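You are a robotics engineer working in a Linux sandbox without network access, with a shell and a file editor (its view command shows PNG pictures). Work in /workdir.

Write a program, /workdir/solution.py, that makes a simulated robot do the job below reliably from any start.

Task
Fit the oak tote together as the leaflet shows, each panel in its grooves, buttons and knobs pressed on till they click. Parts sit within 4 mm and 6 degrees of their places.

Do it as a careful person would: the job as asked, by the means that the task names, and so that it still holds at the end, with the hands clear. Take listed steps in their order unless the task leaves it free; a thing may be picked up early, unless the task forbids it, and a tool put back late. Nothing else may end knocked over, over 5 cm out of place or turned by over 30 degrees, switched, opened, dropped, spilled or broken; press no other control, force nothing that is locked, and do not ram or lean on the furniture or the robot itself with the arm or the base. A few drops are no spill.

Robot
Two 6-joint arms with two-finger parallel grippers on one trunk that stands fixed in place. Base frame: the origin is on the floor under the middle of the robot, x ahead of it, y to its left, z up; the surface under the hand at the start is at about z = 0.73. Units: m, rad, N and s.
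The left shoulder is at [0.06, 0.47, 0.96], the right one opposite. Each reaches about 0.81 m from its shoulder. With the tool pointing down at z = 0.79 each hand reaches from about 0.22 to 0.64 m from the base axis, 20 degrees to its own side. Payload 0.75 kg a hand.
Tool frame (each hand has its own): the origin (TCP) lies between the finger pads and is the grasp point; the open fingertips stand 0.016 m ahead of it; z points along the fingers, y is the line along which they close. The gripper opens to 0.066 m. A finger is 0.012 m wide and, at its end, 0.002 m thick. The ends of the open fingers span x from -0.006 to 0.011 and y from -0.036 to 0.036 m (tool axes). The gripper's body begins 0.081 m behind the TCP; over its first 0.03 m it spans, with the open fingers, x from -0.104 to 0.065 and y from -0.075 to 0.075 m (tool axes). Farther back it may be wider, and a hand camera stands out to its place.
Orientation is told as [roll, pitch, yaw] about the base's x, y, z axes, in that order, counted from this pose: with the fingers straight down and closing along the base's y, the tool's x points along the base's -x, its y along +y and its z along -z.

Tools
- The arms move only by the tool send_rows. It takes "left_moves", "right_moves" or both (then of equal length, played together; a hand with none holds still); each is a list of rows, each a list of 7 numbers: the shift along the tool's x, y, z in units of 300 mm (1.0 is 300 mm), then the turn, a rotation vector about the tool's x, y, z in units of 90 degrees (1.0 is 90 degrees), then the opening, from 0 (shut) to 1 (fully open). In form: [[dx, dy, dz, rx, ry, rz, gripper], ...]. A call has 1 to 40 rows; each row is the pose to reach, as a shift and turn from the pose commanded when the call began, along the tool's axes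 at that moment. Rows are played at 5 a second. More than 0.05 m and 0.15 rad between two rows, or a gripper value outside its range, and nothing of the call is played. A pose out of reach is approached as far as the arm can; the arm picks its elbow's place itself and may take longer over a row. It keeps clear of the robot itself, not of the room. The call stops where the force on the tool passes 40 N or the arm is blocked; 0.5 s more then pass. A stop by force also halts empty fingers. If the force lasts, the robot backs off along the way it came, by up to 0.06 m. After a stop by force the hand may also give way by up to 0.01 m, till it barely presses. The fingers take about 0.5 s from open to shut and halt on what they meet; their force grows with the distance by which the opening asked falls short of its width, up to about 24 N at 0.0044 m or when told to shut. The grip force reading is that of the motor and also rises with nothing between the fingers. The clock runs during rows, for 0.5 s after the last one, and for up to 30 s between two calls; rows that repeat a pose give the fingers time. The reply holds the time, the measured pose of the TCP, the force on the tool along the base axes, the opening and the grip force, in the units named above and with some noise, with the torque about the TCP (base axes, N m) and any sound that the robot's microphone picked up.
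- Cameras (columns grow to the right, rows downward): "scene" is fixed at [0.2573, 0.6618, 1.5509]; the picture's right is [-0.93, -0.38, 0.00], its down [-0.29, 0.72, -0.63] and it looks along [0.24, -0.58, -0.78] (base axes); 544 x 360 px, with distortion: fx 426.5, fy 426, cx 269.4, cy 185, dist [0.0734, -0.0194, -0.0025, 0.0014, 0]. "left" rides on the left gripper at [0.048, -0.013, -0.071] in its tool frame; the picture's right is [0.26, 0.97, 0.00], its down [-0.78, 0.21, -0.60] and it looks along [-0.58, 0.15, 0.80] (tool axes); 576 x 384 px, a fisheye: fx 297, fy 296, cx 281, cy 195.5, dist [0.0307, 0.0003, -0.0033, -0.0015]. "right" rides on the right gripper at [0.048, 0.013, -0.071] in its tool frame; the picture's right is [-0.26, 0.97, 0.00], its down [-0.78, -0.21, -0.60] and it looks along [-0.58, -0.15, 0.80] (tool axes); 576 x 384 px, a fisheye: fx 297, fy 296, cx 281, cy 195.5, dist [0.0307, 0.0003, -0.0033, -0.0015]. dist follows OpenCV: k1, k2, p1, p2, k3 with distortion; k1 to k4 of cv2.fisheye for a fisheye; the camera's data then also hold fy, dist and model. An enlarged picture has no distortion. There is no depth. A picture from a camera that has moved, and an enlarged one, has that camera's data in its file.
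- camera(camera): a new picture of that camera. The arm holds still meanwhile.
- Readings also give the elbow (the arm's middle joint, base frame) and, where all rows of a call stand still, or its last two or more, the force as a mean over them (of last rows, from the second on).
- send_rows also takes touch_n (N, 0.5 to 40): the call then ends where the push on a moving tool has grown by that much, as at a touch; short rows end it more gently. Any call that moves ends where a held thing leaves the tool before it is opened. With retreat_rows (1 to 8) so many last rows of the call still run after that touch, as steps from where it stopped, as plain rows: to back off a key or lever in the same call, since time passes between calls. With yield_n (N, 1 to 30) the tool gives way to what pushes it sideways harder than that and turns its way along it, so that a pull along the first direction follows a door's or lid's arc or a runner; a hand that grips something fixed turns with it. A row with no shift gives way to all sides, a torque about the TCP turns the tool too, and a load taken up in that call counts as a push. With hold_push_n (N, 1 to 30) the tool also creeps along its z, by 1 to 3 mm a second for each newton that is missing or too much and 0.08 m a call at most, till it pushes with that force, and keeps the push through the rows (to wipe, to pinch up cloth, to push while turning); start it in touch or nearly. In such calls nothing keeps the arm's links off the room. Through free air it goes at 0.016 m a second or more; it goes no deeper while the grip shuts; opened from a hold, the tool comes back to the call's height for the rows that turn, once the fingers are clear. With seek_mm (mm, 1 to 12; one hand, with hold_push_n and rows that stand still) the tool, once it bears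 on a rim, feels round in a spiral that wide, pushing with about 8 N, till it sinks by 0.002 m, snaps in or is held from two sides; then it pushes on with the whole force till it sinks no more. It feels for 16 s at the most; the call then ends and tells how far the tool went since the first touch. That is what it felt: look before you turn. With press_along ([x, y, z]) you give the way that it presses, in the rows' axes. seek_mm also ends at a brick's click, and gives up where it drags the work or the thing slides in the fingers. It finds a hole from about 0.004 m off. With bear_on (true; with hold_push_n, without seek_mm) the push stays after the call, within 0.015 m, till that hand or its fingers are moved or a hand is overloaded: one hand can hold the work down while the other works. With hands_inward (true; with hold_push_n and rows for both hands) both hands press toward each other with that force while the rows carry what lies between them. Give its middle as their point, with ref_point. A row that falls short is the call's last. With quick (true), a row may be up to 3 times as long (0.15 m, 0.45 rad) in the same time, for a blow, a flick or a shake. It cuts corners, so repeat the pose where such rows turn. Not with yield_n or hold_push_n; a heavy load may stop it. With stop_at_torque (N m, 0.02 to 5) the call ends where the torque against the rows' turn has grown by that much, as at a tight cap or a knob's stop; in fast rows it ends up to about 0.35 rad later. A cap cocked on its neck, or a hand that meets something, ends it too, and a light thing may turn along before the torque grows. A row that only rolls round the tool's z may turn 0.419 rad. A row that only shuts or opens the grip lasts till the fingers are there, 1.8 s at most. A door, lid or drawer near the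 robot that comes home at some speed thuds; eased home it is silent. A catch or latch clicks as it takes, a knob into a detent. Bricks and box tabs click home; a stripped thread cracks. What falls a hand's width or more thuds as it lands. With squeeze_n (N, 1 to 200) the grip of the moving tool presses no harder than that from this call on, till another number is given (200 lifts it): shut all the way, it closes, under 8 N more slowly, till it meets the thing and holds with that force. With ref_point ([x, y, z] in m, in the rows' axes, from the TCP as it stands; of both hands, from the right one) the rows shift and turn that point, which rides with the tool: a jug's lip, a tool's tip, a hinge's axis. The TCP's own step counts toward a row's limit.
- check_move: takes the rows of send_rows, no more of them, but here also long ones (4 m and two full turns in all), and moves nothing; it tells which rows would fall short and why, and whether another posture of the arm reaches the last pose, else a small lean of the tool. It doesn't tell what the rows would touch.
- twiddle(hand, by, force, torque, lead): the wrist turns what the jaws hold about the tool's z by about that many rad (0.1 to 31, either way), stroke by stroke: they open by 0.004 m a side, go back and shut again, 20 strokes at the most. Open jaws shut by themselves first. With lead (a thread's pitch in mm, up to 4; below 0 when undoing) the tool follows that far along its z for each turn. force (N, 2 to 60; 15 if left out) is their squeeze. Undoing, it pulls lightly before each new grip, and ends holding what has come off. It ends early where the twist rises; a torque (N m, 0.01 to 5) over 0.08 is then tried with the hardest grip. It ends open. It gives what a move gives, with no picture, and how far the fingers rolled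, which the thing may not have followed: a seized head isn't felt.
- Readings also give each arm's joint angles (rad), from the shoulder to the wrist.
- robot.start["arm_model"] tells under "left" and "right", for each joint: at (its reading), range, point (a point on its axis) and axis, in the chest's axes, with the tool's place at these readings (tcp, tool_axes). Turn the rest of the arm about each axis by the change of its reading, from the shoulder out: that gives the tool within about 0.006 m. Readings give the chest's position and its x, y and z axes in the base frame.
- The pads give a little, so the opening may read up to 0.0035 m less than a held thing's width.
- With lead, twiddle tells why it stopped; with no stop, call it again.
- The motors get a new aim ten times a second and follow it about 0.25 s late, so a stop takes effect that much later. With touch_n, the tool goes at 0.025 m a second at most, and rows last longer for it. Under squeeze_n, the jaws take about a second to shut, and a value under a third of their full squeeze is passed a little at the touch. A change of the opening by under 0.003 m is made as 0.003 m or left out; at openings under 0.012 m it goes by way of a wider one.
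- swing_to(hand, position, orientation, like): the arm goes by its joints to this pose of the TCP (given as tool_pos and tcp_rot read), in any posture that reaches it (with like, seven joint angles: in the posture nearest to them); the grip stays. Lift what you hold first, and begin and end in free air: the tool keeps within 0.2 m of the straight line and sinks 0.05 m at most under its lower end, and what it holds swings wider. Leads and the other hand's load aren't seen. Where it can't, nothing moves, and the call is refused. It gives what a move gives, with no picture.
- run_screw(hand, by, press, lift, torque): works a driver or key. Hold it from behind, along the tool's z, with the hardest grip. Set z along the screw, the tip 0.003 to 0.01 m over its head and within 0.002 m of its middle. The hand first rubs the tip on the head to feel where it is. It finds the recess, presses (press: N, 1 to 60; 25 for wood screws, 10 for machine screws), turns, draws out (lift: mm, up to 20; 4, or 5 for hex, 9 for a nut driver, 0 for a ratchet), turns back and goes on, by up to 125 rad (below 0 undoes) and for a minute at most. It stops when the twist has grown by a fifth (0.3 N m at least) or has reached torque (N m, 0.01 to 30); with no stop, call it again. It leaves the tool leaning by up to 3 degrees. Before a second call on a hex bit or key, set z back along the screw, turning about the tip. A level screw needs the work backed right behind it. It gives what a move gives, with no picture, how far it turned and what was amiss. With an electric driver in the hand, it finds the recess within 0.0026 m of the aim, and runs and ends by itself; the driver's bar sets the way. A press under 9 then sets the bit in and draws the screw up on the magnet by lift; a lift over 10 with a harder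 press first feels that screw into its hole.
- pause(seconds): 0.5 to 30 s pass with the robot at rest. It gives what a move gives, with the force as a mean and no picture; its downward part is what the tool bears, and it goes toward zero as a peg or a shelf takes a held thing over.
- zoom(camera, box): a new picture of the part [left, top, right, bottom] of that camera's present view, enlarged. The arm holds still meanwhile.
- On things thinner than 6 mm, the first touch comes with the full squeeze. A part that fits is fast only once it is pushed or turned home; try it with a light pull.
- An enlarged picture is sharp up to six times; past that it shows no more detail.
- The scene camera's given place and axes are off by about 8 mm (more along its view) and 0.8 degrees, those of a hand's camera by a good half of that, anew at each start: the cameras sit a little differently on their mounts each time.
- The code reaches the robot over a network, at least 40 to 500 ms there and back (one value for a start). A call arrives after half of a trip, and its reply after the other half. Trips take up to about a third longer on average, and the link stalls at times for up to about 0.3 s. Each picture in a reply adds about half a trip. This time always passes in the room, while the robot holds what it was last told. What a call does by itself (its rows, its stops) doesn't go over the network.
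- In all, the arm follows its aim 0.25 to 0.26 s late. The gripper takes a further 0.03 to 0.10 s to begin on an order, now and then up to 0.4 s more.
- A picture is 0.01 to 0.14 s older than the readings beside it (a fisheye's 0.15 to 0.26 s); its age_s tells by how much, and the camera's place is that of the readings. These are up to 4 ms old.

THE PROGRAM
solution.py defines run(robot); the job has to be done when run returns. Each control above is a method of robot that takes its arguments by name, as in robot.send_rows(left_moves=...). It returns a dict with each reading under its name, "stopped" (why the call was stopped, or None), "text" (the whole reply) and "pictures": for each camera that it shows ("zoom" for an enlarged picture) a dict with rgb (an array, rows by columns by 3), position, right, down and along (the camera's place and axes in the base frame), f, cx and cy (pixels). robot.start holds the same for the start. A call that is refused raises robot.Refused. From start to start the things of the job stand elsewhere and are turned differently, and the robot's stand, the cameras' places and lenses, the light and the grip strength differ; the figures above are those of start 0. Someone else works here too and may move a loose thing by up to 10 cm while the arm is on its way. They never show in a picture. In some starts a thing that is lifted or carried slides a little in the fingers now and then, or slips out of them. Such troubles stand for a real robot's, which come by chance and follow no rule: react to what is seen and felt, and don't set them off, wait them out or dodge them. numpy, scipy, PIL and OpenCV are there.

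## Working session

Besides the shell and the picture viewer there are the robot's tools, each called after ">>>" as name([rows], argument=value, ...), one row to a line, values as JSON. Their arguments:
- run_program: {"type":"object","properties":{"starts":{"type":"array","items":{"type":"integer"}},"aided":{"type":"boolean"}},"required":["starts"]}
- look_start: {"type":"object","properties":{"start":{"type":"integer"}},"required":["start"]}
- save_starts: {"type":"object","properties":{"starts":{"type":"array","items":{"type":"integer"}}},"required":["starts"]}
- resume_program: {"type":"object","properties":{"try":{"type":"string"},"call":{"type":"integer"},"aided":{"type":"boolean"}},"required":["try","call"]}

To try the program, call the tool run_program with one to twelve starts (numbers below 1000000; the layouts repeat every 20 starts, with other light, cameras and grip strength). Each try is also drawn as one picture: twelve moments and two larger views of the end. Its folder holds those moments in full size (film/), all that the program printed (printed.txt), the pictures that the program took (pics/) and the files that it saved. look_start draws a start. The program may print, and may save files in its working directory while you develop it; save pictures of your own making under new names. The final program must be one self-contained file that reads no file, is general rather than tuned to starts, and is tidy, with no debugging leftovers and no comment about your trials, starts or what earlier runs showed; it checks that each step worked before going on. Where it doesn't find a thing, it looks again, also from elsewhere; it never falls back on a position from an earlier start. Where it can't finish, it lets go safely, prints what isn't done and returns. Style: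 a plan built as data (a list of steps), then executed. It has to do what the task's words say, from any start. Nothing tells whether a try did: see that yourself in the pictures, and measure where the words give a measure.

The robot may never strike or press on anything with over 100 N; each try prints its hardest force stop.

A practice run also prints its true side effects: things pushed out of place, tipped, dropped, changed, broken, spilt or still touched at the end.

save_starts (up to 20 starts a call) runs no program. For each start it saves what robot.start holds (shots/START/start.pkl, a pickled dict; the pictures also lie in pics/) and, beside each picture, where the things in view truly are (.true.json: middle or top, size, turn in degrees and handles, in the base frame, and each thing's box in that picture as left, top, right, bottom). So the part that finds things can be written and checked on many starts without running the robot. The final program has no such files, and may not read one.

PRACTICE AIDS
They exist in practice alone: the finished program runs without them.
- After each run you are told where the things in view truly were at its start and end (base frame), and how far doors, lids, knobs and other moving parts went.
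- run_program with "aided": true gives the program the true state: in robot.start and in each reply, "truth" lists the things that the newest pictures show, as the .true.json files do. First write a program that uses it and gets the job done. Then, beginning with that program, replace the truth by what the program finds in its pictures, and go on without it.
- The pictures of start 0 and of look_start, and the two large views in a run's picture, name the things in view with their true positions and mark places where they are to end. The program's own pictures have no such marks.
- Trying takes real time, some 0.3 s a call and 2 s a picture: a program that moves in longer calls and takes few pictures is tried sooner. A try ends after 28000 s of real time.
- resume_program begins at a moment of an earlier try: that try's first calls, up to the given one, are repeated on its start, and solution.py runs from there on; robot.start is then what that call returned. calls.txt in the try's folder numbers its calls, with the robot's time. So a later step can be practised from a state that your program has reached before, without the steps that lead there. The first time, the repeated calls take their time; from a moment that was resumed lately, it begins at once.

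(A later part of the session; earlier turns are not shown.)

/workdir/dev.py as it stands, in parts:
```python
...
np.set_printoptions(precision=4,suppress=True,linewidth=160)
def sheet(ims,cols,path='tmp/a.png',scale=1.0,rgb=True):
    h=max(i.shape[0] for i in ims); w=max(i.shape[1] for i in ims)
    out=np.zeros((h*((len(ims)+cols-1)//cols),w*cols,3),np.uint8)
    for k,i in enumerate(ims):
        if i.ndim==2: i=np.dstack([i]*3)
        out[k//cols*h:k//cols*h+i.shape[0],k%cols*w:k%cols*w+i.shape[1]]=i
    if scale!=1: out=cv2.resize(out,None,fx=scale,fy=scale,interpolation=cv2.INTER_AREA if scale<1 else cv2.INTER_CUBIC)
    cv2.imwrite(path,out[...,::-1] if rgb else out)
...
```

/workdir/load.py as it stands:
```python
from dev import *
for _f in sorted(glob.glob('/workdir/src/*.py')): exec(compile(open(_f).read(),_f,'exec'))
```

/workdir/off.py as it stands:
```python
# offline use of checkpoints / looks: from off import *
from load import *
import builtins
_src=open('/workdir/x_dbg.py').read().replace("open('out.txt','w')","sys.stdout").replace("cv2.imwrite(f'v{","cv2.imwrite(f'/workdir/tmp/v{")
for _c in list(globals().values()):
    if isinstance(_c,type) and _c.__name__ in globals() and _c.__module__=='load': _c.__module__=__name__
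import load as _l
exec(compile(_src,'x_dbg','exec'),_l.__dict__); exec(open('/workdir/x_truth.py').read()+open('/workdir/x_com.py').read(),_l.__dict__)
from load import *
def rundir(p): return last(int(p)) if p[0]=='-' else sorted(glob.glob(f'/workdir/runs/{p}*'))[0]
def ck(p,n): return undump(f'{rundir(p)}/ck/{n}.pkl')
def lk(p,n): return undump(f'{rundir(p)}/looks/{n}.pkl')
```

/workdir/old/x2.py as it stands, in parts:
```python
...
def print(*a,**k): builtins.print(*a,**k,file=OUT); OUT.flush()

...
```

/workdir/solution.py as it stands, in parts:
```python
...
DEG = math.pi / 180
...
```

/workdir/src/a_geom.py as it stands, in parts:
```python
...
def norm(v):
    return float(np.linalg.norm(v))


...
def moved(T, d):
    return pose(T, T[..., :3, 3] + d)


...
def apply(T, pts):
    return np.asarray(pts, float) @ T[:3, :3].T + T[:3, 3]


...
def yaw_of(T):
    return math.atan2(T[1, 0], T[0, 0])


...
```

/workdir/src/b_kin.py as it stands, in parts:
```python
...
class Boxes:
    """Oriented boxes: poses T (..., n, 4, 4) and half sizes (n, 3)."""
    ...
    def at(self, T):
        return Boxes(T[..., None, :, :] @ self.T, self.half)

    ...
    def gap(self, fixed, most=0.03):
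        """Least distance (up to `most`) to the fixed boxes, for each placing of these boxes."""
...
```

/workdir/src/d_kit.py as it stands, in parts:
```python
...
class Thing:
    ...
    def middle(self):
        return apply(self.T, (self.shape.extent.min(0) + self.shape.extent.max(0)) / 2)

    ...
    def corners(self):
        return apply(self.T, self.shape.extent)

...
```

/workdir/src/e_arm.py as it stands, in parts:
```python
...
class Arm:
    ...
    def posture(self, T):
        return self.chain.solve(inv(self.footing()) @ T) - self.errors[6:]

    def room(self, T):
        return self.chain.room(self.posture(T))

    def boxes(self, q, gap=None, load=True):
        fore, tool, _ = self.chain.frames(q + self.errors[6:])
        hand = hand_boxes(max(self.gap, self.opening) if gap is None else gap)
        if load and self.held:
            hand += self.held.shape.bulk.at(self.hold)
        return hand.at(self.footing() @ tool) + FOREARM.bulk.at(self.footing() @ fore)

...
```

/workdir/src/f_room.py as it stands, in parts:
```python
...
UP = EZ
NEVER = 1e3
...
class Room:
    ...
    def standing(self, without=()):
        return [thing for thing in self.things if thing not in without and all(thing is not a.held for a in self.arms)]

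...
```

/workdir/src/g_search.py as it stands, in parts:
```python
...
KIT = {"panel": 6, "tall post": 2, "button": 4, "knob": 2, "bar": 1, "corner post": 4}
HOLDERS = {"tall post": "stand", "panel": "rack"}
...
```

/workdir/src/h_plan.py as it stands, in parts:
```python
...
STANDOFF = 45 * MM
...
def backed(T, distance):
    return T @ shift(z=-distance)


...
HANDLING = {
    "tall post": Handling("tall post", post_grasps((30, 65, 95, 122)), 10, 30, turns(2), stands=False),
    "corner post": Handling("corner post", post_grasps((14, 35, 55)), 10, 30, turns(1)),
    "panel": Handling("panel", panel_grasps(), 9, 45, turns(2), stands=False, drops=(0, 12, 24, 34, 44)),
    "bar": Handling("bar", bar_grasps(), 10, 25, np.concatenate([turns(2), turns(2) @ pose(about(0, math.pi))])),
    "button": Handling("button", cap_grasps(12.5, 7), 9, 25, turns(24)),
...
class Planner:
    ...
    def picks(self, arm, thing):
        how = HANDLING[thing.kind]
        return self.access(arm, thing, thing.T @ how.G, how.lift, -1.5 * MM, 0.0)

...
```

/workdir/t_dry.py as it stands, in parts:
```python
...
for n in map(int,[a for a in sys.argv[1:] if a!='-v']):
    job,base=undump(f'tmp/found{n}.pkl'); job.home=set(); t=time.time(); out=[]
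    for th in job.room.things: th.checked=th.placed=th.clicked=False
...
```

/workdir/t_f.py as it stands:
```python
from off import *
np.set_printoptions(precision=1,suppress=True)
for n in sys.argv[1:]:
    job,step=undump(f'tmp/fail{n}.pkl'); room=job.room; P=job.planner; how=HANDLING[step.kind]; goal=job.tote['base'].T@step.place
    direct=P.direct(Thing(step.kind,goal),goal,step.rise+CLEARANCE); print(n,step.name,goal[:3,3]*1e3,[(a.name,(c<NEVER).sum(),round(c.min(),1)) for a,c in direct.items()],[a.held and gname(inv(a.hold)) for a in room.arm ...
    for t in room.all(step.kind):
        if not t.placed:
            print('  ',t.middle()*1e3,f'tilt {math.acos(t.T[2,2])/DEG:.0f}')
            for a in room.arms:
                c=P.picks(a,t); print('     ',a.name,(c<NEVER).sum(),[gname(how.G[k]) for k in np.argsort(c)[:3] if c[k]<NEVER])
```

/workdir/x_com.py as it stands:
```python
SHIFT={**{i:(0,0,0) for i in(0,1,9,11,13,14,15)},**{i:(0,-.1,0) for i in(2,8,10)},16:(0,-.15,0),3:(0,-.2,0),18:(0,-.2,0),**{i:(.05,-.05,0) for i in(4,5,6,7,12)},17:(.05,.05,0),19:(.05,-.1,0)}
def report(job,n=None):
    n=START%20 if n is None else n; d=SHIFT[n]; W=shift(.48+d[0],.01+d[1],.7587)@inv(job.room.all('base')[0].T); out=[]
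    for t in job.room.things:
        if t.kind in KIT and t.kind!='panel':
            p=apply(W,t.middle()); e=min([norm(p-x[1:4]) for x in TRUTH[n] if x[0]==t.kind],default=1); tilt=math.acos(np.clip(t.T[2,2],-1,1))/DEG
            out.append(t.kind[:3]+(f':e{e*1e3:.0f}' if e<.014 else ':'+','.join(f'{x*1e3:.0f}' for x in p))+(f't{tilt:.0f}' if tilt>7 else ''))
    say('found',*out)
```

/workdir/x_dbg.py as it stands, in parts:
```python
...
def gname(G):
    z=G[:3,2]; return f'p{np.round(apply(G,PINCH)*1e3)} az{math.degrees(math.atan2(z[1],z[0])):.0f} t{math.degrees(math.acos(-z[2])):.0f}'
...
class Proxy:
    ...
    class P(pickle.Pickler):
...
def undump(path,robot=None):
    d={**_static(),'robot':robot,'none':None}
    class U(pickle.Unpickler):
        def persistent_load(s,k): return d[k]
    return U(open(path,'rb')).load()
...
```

View /workdir/start0/pics/000_scene.png

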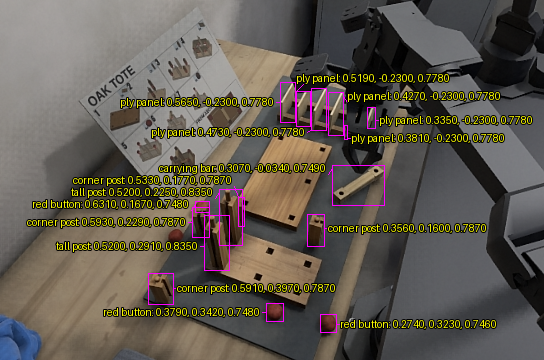

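```bash
cd /workdir; export OMP_NUM_THREADS=1 OPENBLAS_NUM_THREADS=1; cat > t_map.py <<'E'
from off import *
ims=[]
col={'base':(90,140,200),'stand':(90,140,200),'rack':(90,140,200),'panel':(200,200,200),'tall post':(0,255,255),'corner post':(0,255,0),'bar':(255,200,0),'button':(0,0,255),'knob':(255,0,255)}
S=0.42
def px(p): return np.round(np.stack([(0.62-p[...,1])*1000*S,(0.85-p[...,0])*1000*S],-1)).astype(np.int32)
for n in range(20):
    job,base=undump(f'tmp/found{n}.pkl'); im=np.zeros((int(680*S),int(1260*S*.98),3),np.uint8)
    r=job.room
    cv2.polylines(im,[cv2.convexHull(px(r.mat.corners()))],True,(80,80,80))
    b=r.furniture; T=b.T[-1]; h=b.half[-1]
    cv2.polylines(im,[px(apply(T,[(-h[0],-h[1],-h[2]),(-h[0],h[1],-h[2])]))],False,(255,255,255))
    for a in r.arms: cv2.circle(im,tuple(px(a.chain.shoulder).tolist()),int(S*600),(60,60,120))
    for t in r.things:
        hull=cv2.convexHull(px(t.corners()))
        if t.kind in KIT and t.T[2,2]<0.95: cv2.fillPoly(im,[hull],col[t.kind])
        else: cv2.polylines(im,[hull],True,col[t.kind])
    cv2.putText(im,str(n),(4,16),0,.6,(255,255,255),1); ims.append(im)
cv2.imwrite('tmp/a.png',np.vstack([np.hstack(ims[i:i+4]) for i in range(0,20,4)]))
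E
python t_map.py
```

```text
(no output)
```

View /workdir/tmp/a.png

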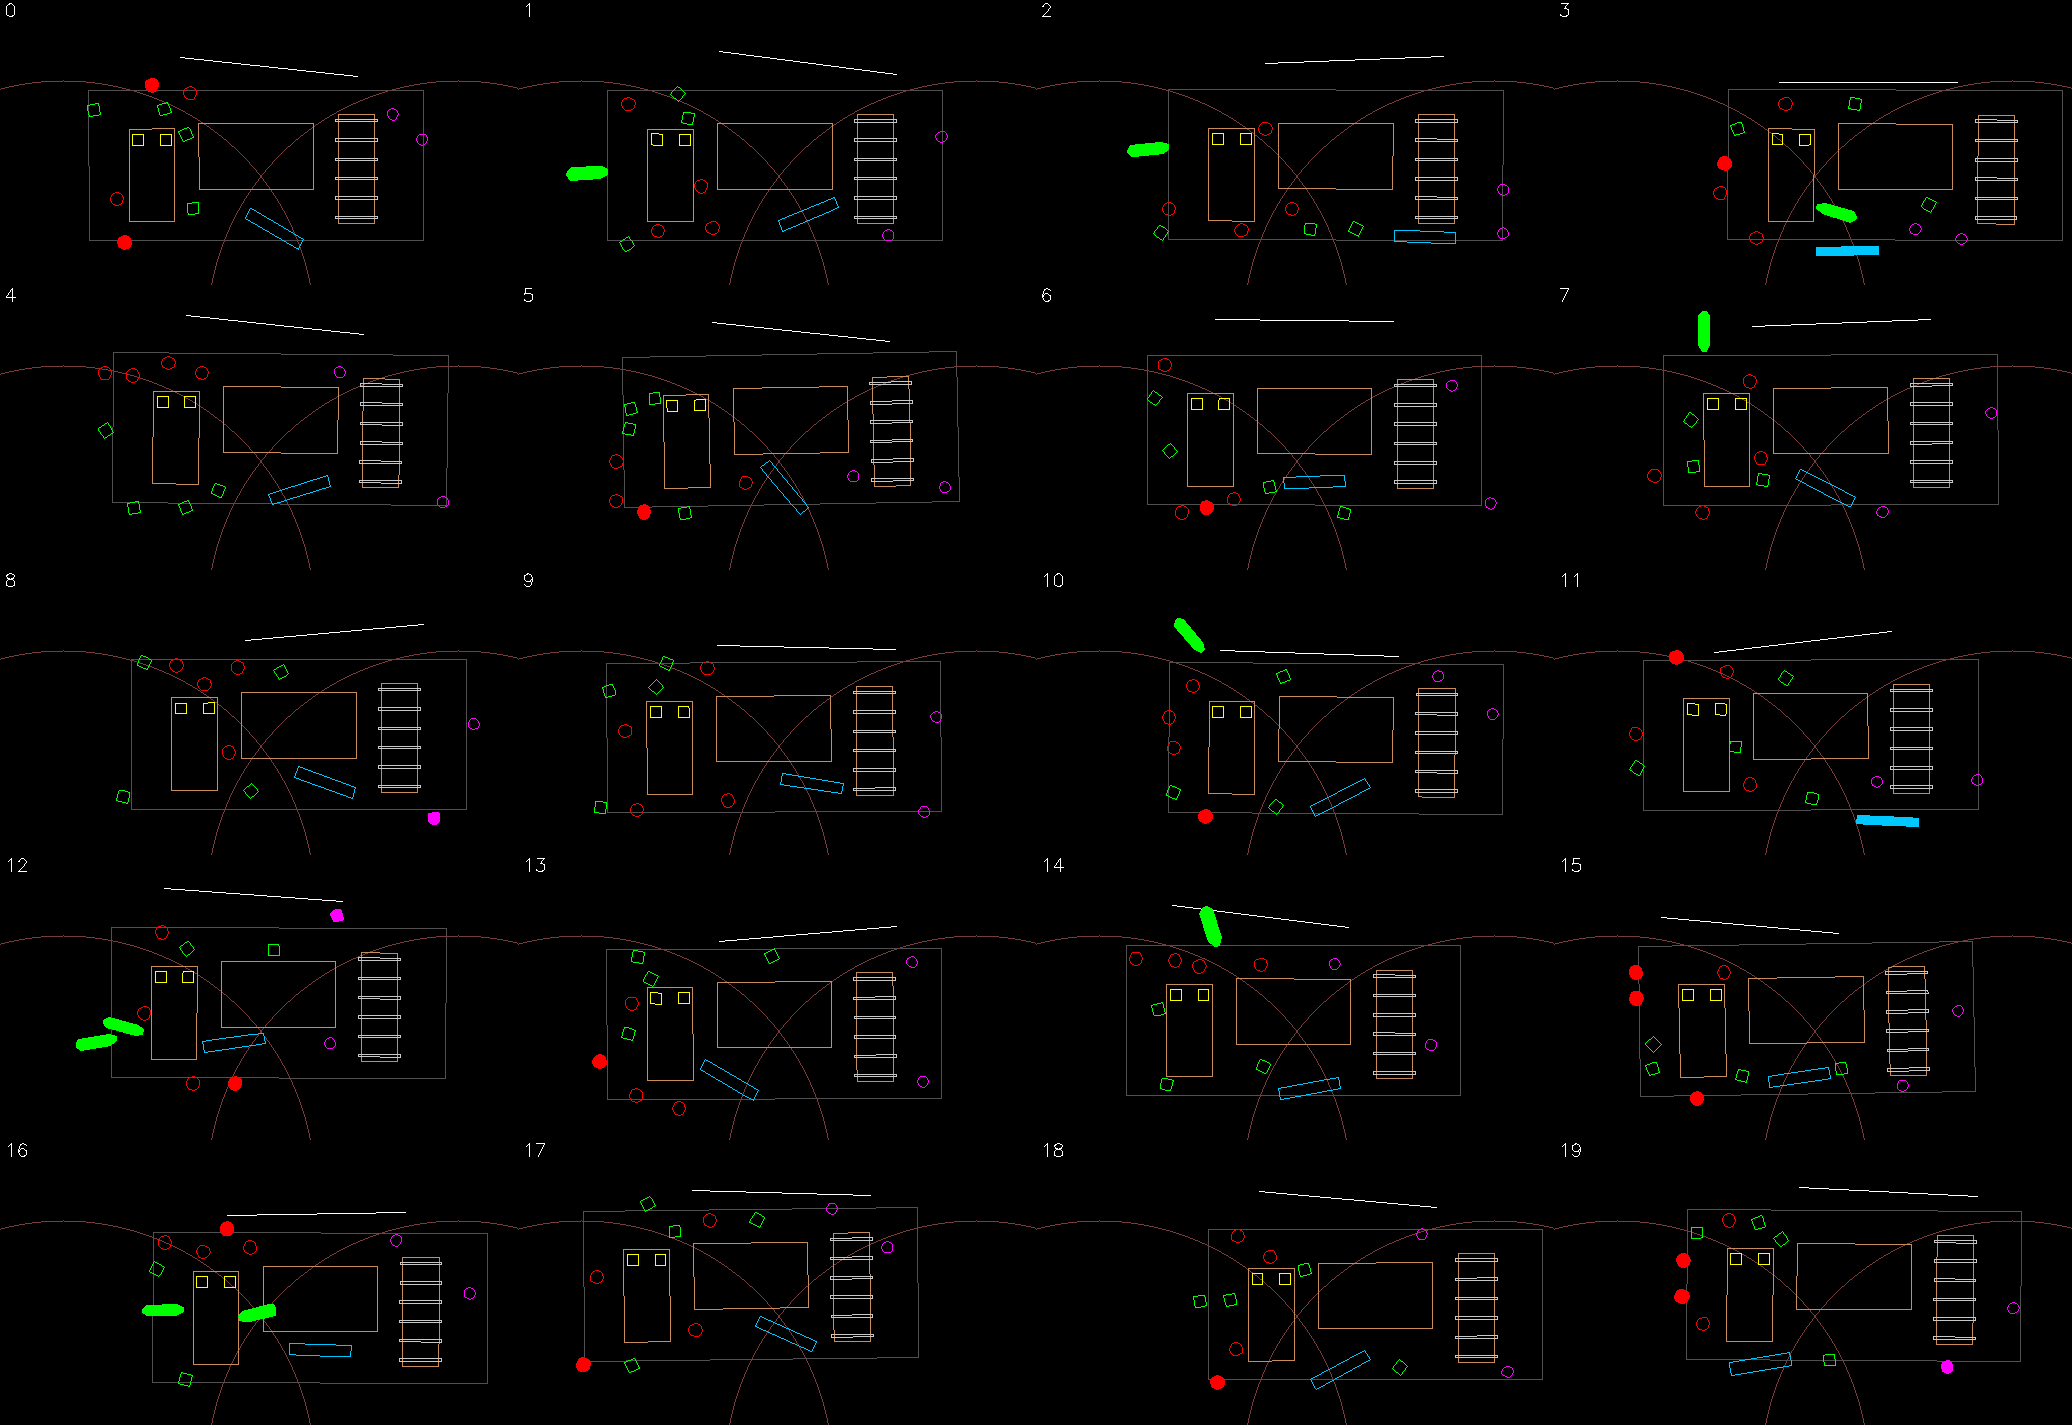

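```bash
cd /workdir; export OMP_NUM_THREADS=1 OPENBLAS_NUM_THREADS=1; python t_f.py 3 4 6 10 14 16 18 19 2>&1 | cut -c1-250; cat > t_g.py <<'E'
from off import *
np.set_printoptions(precision=1,suppress=True)
# with the tote empty: which picks exist for each loose part
for n in sys.argv[1:]:
    job,base=undump(f'tmp/found{n}.pkl'); room=job.room; P=job.planner
    for t in room.things:
        if t.kind in KIT and t.kind not in HOLDERS:
            c=[P.picks(a,t) for a in room.arms]
            if min(x.min() for x in c)>1.5:
                how=HANDLING[t.kind]
                print(n,t.kind,t.middle()*1e3,f'tilt {math.acos(t.T[2,2])/DEG:.0f}',[(int((x<NEVER).sum()),round(x.min(),1),gname(how.G[x.argmin()])) for x in c if x.min()<NEVER])
E
python t_g.py $(seq 0 19)
```

```text
3 bar [ 478.3 -191.8  907.8] [('left', np.int64(0), np.float64(1000.0)), ('right', np.int64(188), np.float64(0.0))] [None, None]
   [253.7 -77.4 742.5] tilt 90
      left 0 []
      right 0 []
4 near knob [472.2 -46.3 917.6] [('left', np.int64(72), np.float64(0.7)), ('right', np.int64(144), np.float64(0.1))] [None, None]
   [ 643.6 -187.7  752.1] tilt 3
      left 0 []
      right 0 []
Traceback (most recent call last):
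  File "/workdir/t_f.py", line 4, in <module>
    job,step=undump(f'tmp/fail{n}.pkl'); room=job.room; P=job.planner; how=HANDLING[step.kind]; goal=job.tote['base'].T@step.place
             ~~~~~~^^^^^^^^^^^^^^^^^^^^
  File "x_dbg", line 44, in undump
FileNotFoundError: [Errno 2] No such file or directory: 'tmp/fail6.pkl'
0 button [629.1 168.4 750. ] tilt 1 []
0 button [649.3 259.4 745. ] tilt 22 []
0 bar [306.  -32.7 751. ] tilt 0 [(24, np.float64(2.3), 'p[58.  0.  0.] az0 t0'), (18, np.float64(2.4), 'p[25.  0.  0.] az0 t0')]
0 corner post [531.4 178.3 789.8] tilt 0 []
0 corner post [591.6 230.1 788.8] tilt 0 []
1 button [308.8 157.7 748.3] tilt 4 [(103, np.float64(1.6), 'p[ 0.  0. 12.] az0 t0'), (5, np.float64(3.9), 'p[ 0.  0. 12.] az60 t40')]
1 button [603.6 358.2 747.2] tilt 2 [(59, np.float64(2.4), 'p[ 0.  0. 12.] az0 t0')]
1 bar [340.7 -70.5 750.2] tilt 1 [(10, np.float64(2.6), 'p[-58.   0.   0.] az0 t0'), (27, np.float64(2.3), 'p[-58.   0.   0.] az0 t0')]
1 corner post [627.3 240.1 787.8] tilt 0 [(1, np.float64(5.9), 'p[ 0.  0. 35.] az90 t15')]
1 corner post [569.5 216.5 788. ] tilt 0 []
2 button [544.4  74.6 748.4] tilt 1 []
2 bar [ 287.2 -305.4  749.4] tilt 0 [(3, np.float64(2.5), 'p[58.  0.  0.] az0 t0')]
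3 button [604.   69.9 747.2] tilt 2 []
3 bar [253.7 -77.4 742.5] tilt 90 []
4 button [641.  371.7 738.3] tilt 4 [(30, np.float64(2.9), 'p[ 0.  0. 12.] az0 t0')]
4 button [641.5 140.3 747.4] tilt 1 []
4 button [635.8 305.2 747.1] tilt 3 [(16, np.float64(3.1), 'p[ 0.  0. 12.] az15 t10')]
4 button [665.9 220.1 747.2] tilt 2 []
4 knob [ 643.6 -187.7  752.1] tilt 3 [(1, np.float64(3.9), 'p[ 0.  0. 15.] az-15 t30')]
4 bar [362.6 -92.3 749.1] tilt 0 [(9, np.float64(3.5), 'p[-58.   0.   0.] az0 t15'), (30, np.float64(2.3), 'p[-58.   0.   0.] az0 t0')]
5 button [430.9 387.6 739.9] tilt 5 [(27, np.float64(1.6), 'p[ 0.  0. 12.] az0 t0')]
5 bar [369.  -14.1 749.9] tilt 1 [(30, np.float64(2.9), 'p[58.  0.  0.] az0 t0'), (24, np.float64(2.1), 'p[-58.   0.   0.] az0 t0')]
5 corner post [581.3 295.6 788.1] tilt 0 [(2, np.float64(2.0), 'p[ 0.  0. 55.] az180 t35')]
6 button [309.6 274.  738.5] tilt 5 [(11, np.float64(2.9), 'p[ 0.  0. 12.] az0 t0')]
6 button [660.8 314.6 746.2] tilt 3 [(2, np.float64(4.3), 'p[ 0.  0. 12.] az-45 t20')]
6 bar [382.1 -41.9 749.1] tilt 1 [(5, np.float64(2.5), 'p[-58.   0.   0.] az0 t0'), (19, np.float64(2.5), 'p[0. 0. 0.] az0 t0')]
7 button [438.6 128.6 747.5] tilt 1 []
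7 button [309.9 267.2 738.9] tilt 4 [(14, np.float64(2.2), 'p[ 0.  0. 12.] az0 t0')]
7 button [621.6 155.  748.2] tilt 2 []
7 button [397.  381.4 738.6] tilt 4 [(27, np.float64(2.2), 'p[ 0.  0. 12.] az0 t0')]
7 bar [367.9 -24.6 749.6] tilt 1 [(21, np.float64(2.7), 'p[58.  0.  0.] az0 t0'), (15, np.float64(2.1), 'p[-58.   0.   0.] az0 t0')]
7 corner post [740.2 263.1 742.1] tilt 90 []
8 button [619.3  55.2 748.7] tilt 1 []
8 button [579.1 134.5 748.2] tilt 3 []
8 button [624.5 201.2 748.1] tilt 3 []
8 knob [ 259.2 -412.4  744.1] tilt 94 [(2, np.float64(4.3), 'p[ 0.  0. 11.] az-0 t90')]
8 bar [ 345.2 -152.9  750.1] tilt 0 [(37, np.float64(2.2), 'p[25.  0.  0.] az0 t0')]
9 button [617.6 170.5 748.2] tilt 2 [(6, np.float64(3.0), 'p[ 0.  0. 12.] az-60 t20')]
9 bar [342.6 -78.9 750. ] tilt 1 [(8, np.float64(2.9), 'p[58.  0.  0.] az0 t0'), (24, np.float64(2.4), 'p[58.  0.  0.] az0 t0')]
9 corner post [572.2 292.  787.7] tilt 0 []
10 button [574.9 247.1 746.8] tilt 1 [(42, np.float64(1.8), 'p[ 0.  0. 12.] az0 t0')]
10 bar [ 309.6 -103.5  749.1] tilt 0 [(6, np.float64(2.7), 'p[-58.   0.   0.] az0 t0'), (35, np.float64(2.1), 'p[-58.   0.   0.] az0 t0')]
10 corner post [695.5 255.7 742. ] tilt 90 []
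11 button [608.6 209.6 747.7] tilt 1 [(3, np.float64(2.9), 'p[ 0.  0. 12.] az-45 t10')]
11 button [461.2 425.8 738.9] tilt 4 [(30, np.float64(2.1), 'p[ 0.  0. 12.] az0 t0')]
11 bar [ 253.8 -173.6  742.4] tilt 90 []
12 button [474.3 277.8 747.1] tilt 4 [(6, np.float64(3.0), 'p[ 0.  0. 12.] az90 t10')]
12 button [667.1 235.1 746.3] tilt 2 [(1, np.float64(5.3), 'p[ 0.  0. 12.] az-60 t30')]
12 knob [ 707.4 -181.4  743.4] tilt 95 []
12 bar [404.3  64.1 749.1] tilt 0 [(23, np.float64(2.2), 'p[-25.   0.   0.] az0 t0')]
12 corner post [624.9 -30.5 787.9] tilt 0 []
12 corner post [628.  175.4 786.8] tilt 0 []
12 corner post [442.6 327.  752.1] tilt 90 [(3, np.float64(2.1), 'p[ 0.  0. 14.] az180 t90')]
13 button [278.3 339.9 747.5] tilt 2 [(86, np.float64(1.7), 'p[ 0.  0. 12.] az0 t0')]
13 button [497.1 350.3 747.7] tilt 1 [(8, np.float64(2.5), 'p[ 0.  0. 12.] az-105 t20')]
13 button [247.9 237.9 738.2] tilt 1 [(21, np.float64(1.6), 'p[ 0.  0. 12.] az0 t0')]
13 bar [315.4 117.5 749.2] tilt 0 [(39, np.float64(2.2), 'p[-58.   0.   0.] az0 t0'), (9, np.float64(3.2), 'p[-58.   0.   0.] az0 t15')]
14 button [589.8  86.2 749. ] tilt 1 [(7, np.float64(3.1), 'p[ 0.  0. 12.] az-30 t30')]
14 button [585.7 232.5 748.2] tilt 2 []
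14 button [600.3 290.  748.3] tilt 2 [(22, np.float64(1.9), 'p[ 0.  0. 12.] az0 t0')]
14 knob [591.6 -89.6 752.6] tilt 3 [(7, np.float64(1.8), 'p[ 0.  0. 15.] az0 t40')]
14 bar [295.1 -30.3 750.2] tilt 0 [(25, np.float64(2.1), 'p[-58.   0.   0.] az0 t0'), (36, np.float64(2.1), 'p[-25.   0.   0.] az0 t0')]
14 corner post [680.5 204.2 747.2] tilt 90 []
15 button [571.5 216.5 747.2] tilt 3 []
15 bar [321.6  37.3 748.9] tilt 3 [(8, np.float64(2.9), 'p[25.  0.  0.] az0 t0'), (7, np.float64(3.0), 'p[25.  0.  0.] az0 t0')]
16 button [595.3  25.7 747.2] tilt 1 []
16 button [585.2 137.2 747.1] tilt 2 [(1, np.float64(5.1), 'p[ 0.  0. 12.] az-90 t30')]
16 button [640.5  80.2 743.5] tilt 25 []
16 button [607.2 228.7 746.9] tilt 3 []
16 bar [ 350.4 -141.2  748.4] tilt 1 [(2, np.float64(4.6), 'p[58.  0.  0.] az180 t15'), (18, np.float64(2.6), 'p[58.  0.  0.] az0 t0')]
17 button [659.5 164.2 748.2] tilt 0 [(1, np.float64(3.9), 'p[ 0.  0. 12.] az0 t40')]
17 button [315.1 465.7 744. ] tilt 25 [(21, np.float64(2.1), 'p[ 0.  0. 12.] az0 t30')]
17 knob [ 687.8 -126.5  751.7] tilt 2 []
17 bar [388.9 -16.8 749.2] tilt 1 [(15, np.float64(3.0), 'p[58.  0.  0.] az0 t0'), (18, np.float64(2.7), 'p[-25.   0.   0.] az0 t0')]
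17 corner post [660.8  51.5 788.2] tilt 0 [(2, np.float64(2.1), 'p[ 0.  0. 55.] az-0 t45')]
17 corner post [633.9 247.7 787.9] tilt 0 []
18 button [622.6 140.7 748.5] tilt 2 [(14, np.float64(3.7), 'p[ 0.  0. 12.] az-45 t30')]
18 button [572.8  63.9 748.6] tilt 4 []
18 bar [ 304.3 -103.6  750.8] tilt 1 [(7, np.float64(2.4), 'p[-58.   0.   0.] az0 t0'), (39, np.float64(1.8), 'p[-58.   0.   0.] az0 t0')]
18 corner post [542.1 -18.7 789. ] tilt 0 []
19 button [660.  204.7 748.1] tilt 2 []
19 corner post [614.6  80.  787.8] tilt 0 []
19 corner post [653.8 133.8 787.6] tilt 0 []
```

```bash
cd /workdir; export OMP_NUM_THREADS=1 OPENBLAS_NUM_THREADS=1; cat > t_why.py <<'E'
# t_why.py file x y : why grasps of the part near (x,y) fail
from off import *
np.set_printoptions(precision=1,suppress=True)
def why(room,t,top=6):
    how=HANDLING[t.kind]; obs=[('trunk',room.trunk),('table',Boxes(room.furniture.T[:1],room.furniture.half[:1])),('mat',Boxes(room.furniture.T[1:2],room.furniture.half[1:2])),('leaflet',Boxes(room.furniture.T[2:],room.furniture.half[2:]))]+[(o.kind+str(np.round(o.T[:2,3]*1e3)),o.shape.bulk.at(o.T)) for o in room.standing([t])]
    print(t.kind,t.middle()*1e3,'axis',t.T[:3,2],'yaw',yaw_of(t.T)/DEG)
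    for arm in room.arms:
        tools=t.T@how.G
        q=arm.posture(np.array([tools, backed(tools, STANDOFF)]+[moved(tools,UP*how.lift)])); r=arm.chain.room(q).min(0); res=[]
        for k in np.flatnonzero(r>-0.2):
            b=arm.boxes(q[:,k],how.opening,False); g=[(b.gap(o).min(),n) for n,o in obs]; g,n=min(g)
            ob=dict(obs)[n]; which=int(np.argmin([Boxes(b.T[:,i:i+1],b.half[i:i+1]).gap(ob).min() for i in range(len(b.half))]))
            res.append((min(r[k]*30,g*1e3),gname(how.G[k]),f'room {r[k]:.2f} ptp {np.ptp(q[:,k],axis=0).max():.2f} gap {g*1e3:.1f} {n} box{which}'))
        for x in sorted(res,reverse=True)[:top]: print('  ',arm.name,*x[1:])
if __name__=='__main__':
    a=sys.argv[1:]
    for f,x,y in zip(a[::3],a[1::3],a[2::3]):
        room=undump(f'tmp/{f}.pkl')[0].room
        why(room,min([t for t in room.things if t.kind in KIT],key=lambda t:norm(t.middle()[:2]*1e3-(float(x),float(y)))),4)
E
python t_why.py found12 625 -30 found18 542 -19 fail10 695 255 fail14 680 204 fail3 254 -77 found11 254 -173 found12 707 -181 found8 259 -412 fail4 643 -187 fail16 595 25
```

```text
corner post [624.9 -30.5 787.9] axis [0. 0. 1.] yaw 1.4381233916989016
   right p[ 0.  0. 55.] az0 t65 room -0.02 ptp 0.27 gap 25.3 base[519. -42.] box11
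   right p[ 0.  0. 55.] az0 t55 room -0.03 ptp 0.30 gap 30.0 bar[404.  64.] box0
   right p[ 0.  0. 35.] az0 t65 room -0.06 ptp 0.29 gap 5.3 base[519. -42.] box11
   right p[ 0.  0. 35.] az0 t55 room -0.08 ptp 0.32 gap 21.9 base[519. -42.] box11
corner post [542.1 -18.7 789. ] axis [-0.  0.  1.] yaw 13.559460600554692
   left p[ 0.  0. 55.] az-90 t35 room 0.05 ptp 0.26 gap -30.7 tall post[520.  28.] box10
   left p[ 0.  0. 55.] az-90 t30 room -0.06 ptp 0.35 gap -37.6 tall post[520.  94.] box13
   left p[ 0.  0. 55.] az-90 t90 room -0.01 ptp 0.21 gap -37.6 tall post[520.  94.] box13
   left p[ 0.  0. 35.] az-90 t90 room -0.07 ptp 0.21 gap -40.7 corner post[467. 230.] box15
   right p[ 0.  0. 55.] az90 t55 room -0.04 ptp 0.13 gap 27.1 tall post[520.  28.] box0
   right p[ 0.  0. 55.] az90 t45 room -0.05 ptp 0.15 gap 27.1 tall post[520.  28.] box5
   right p[ 0.  0. 55.] az90 t45 room -0.06 ptp 0.17 gap 27.1 tall post[520.  28.] box0
   right p[ 0.  0. 55.] az90 t65 room -0.08 ptp 0.13 gap 24.9 base[ 480. -188.] box11
corner post [695.5 255.7 742. ] axis [ 0.8  0.7 -0. ] yaw -49.37131071183904
   left p[ 0.  0. 55.] az0 t140 room -0.14 ptp 0.24 gap -65.7 table box10
   left p[ 0.  0. 14.] az0 t115 room -0.07 ptp 0.22 gap -66.1 table box10
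   left p[ 0.  0. 35.] az0 t115 room -0.10 ptp 0.23 gap -66.2 table box10
   left p[ 0.  0. 55.] az0 t115 room -0.12 ptp 0.24 gap -66.2 table box10
corner post [680.5 204.2 747.2] axis [1.  0.3 0. ] yaw -72.38238354015611
   left p[ 0.  0. 55.] az0 t115 room -0.01 ptp 0.26 gap -3.2 table box0
   left p[ 0.  0. 35.] az0 t115 room 0.08 ptp 0.21 gap -3.2 table box0
   left p[ 0.  0. 14.] az0 t115 room 0.15 ptp 0.18 gap -3.3 table box0
   left p[ 0.  0. 55.] az0 t140 room 0.07 ptp 0.26 gap -3.6 mat box11
bar [253.7 -77.4 742.5] axis [-1. -0. -0.] yaw -89.10308164581662
   left p[-25.   0.   0.] az-90 t90 room 0.16 ptp 0.08 gap -2.5 trunk box10
   left p[-25.   0.   0.] az-90 t90 room 0.18 ptp 0.08 gap -2.5 trunk box10
   left p[-58.   0.   0.] az-105 t90 room 0.05 ptp 0.16 gap -2.6 trunk box10
   left p[0. 0. 0.] az-90 t90 room 0.04 ptp 0.08 gap -2.6 mat box0
   right p[-25.   0.   0.] az-115 t90 room 0.09 ptp 0.14 gap -2.1 mat box5
   right p[-25.   0.   0.] az-105 t90 room 0.25 ptp 0.13 gap -2.1 mat box0
   right p[-25.   0.   0.] az-105 t90 room 0.26 ptp 0.13 gap -2.1 trunk box10
   right p[-58.   0.   0.] az-125 t90 room 0.07 ptp 0.20 gap -2.3 mat box6
bar [ 253.8 -173.6  742.4] axis [ 1. -0. -0.] yaw 87.31198571977238
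   left p[0. 0. 0.] az-115 t90 room -0.06 ptp 0.24 gap -2.1 mat box0
   left p[0. 0. 0.] az-125 t90 room 0.08 ptp 0.21 gap -2.8 mat box1
   left p[-25.   0.   0.] az-125 t90 room -0.05 ptp 0.28 gap -2.8 mat box1
   left p[0. 0. 0.] az-120 t90 room 0.05 ptp 0.20 gap -3.2 mat box6
   right p[-25.   0.   0.] az-115 t90 room 0.12 ptp 0.14 gap -1.8 trunk box10
   right p[0. 0. 0.] az-115 t90 room 0.11 ptp 0.13 gap -2.1 mat box0
   right p[0. 0. 0.] az-105 t90 room 0.17 ptp 0.13 gap -2.2 mat box0
   right p[0. 0. 0.] az-105 t90 room 0.58 ptp 0.13 gap -2.2 mat box5
knob [ 707.4 -181.4  743.4] axis [ 1.   0.3 -0.1] yaw -178.01746415871716
   right p[ 0.  0. 11.] az-15 t130 room -0.19 ptp 0.43 gap -4.1 table box0
   right p[ 0.  0. 11.] az0 t130 room -0.09 ptp 0.34 gap -7.1 panel[ 603. -283.] box11
   right p[ 0.  0. 11.] az-15 t145 room 0.02 ptp 0.36 gap -12.6 panel[ 603. -283.] box14
   right p[ 0.  0. 11.] az15 t130 room -0.06 ptp 0.32 gap -16.5 panel[ 603. -283.] box11
knob [ 259.2 -412.4  744.1] axis [-1.  -0.1 -0.1] yaw -39.27618862558412
   right p[ 0.  0. 11.] az-0 t90 room 0.02 ptp 0.22 gap 2.2 table box0
   right p[ 0.  0. 11.] az-15 t90 room 0.03 ptp 0.41 gap -0.9 table box5
   right p[ 0.  0. 11.] az-15 t115 room -0.04 ptp 0.17 gap -2.5 table box0
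   right p[ 0.  0. 11.] az-15 t120 room 0.64 ptp 0.17 gap -2.8 table box5
knob [ 643.6 -187.7  752.1] axis [ 0.1 -0.   1. ] yaw 2.4739291214854213
   right p[ 0.  0. 15.] az75 t50 room -0.00 ptp 0.15 gap 1.6 mat box5
   right p[ 0.  0. 15.] az75 t40 room -0.02 ptp 0.15 gap 0.7 corner post[ 587. -163.] box3
   right p[ 0.  0. 15.] az60 t50 room 0.14 ptp 0.17 gap -3.5 corner post[ 587. -163.] box4
   right p[ 0.  0. 15.] az75 t30 room -0.11 ptp 0.18 gap -4.2 corner post[ 587. -163.] box4
button [640.5  80.2 743.5] axis [ 0.4 -0.   0.9] yaw 1.213429536086358
   left p[0. 0. 7.] az-15 t65 room 0.03 ptp 0.26 gap -2.8 table box0
   left p[0. 0. 7.] az0 t65 room -0.14 ptp 0.33 gap -0.1 table box5
   left p[ 0.  0. 12.] az-30 t50 room -0.16 ptp 0.41 gap -0.4 table box0
   left p[0. 0. 7.] az-30 t65 room -0.01 ptp 0.26 gap -5.7 table box0
```

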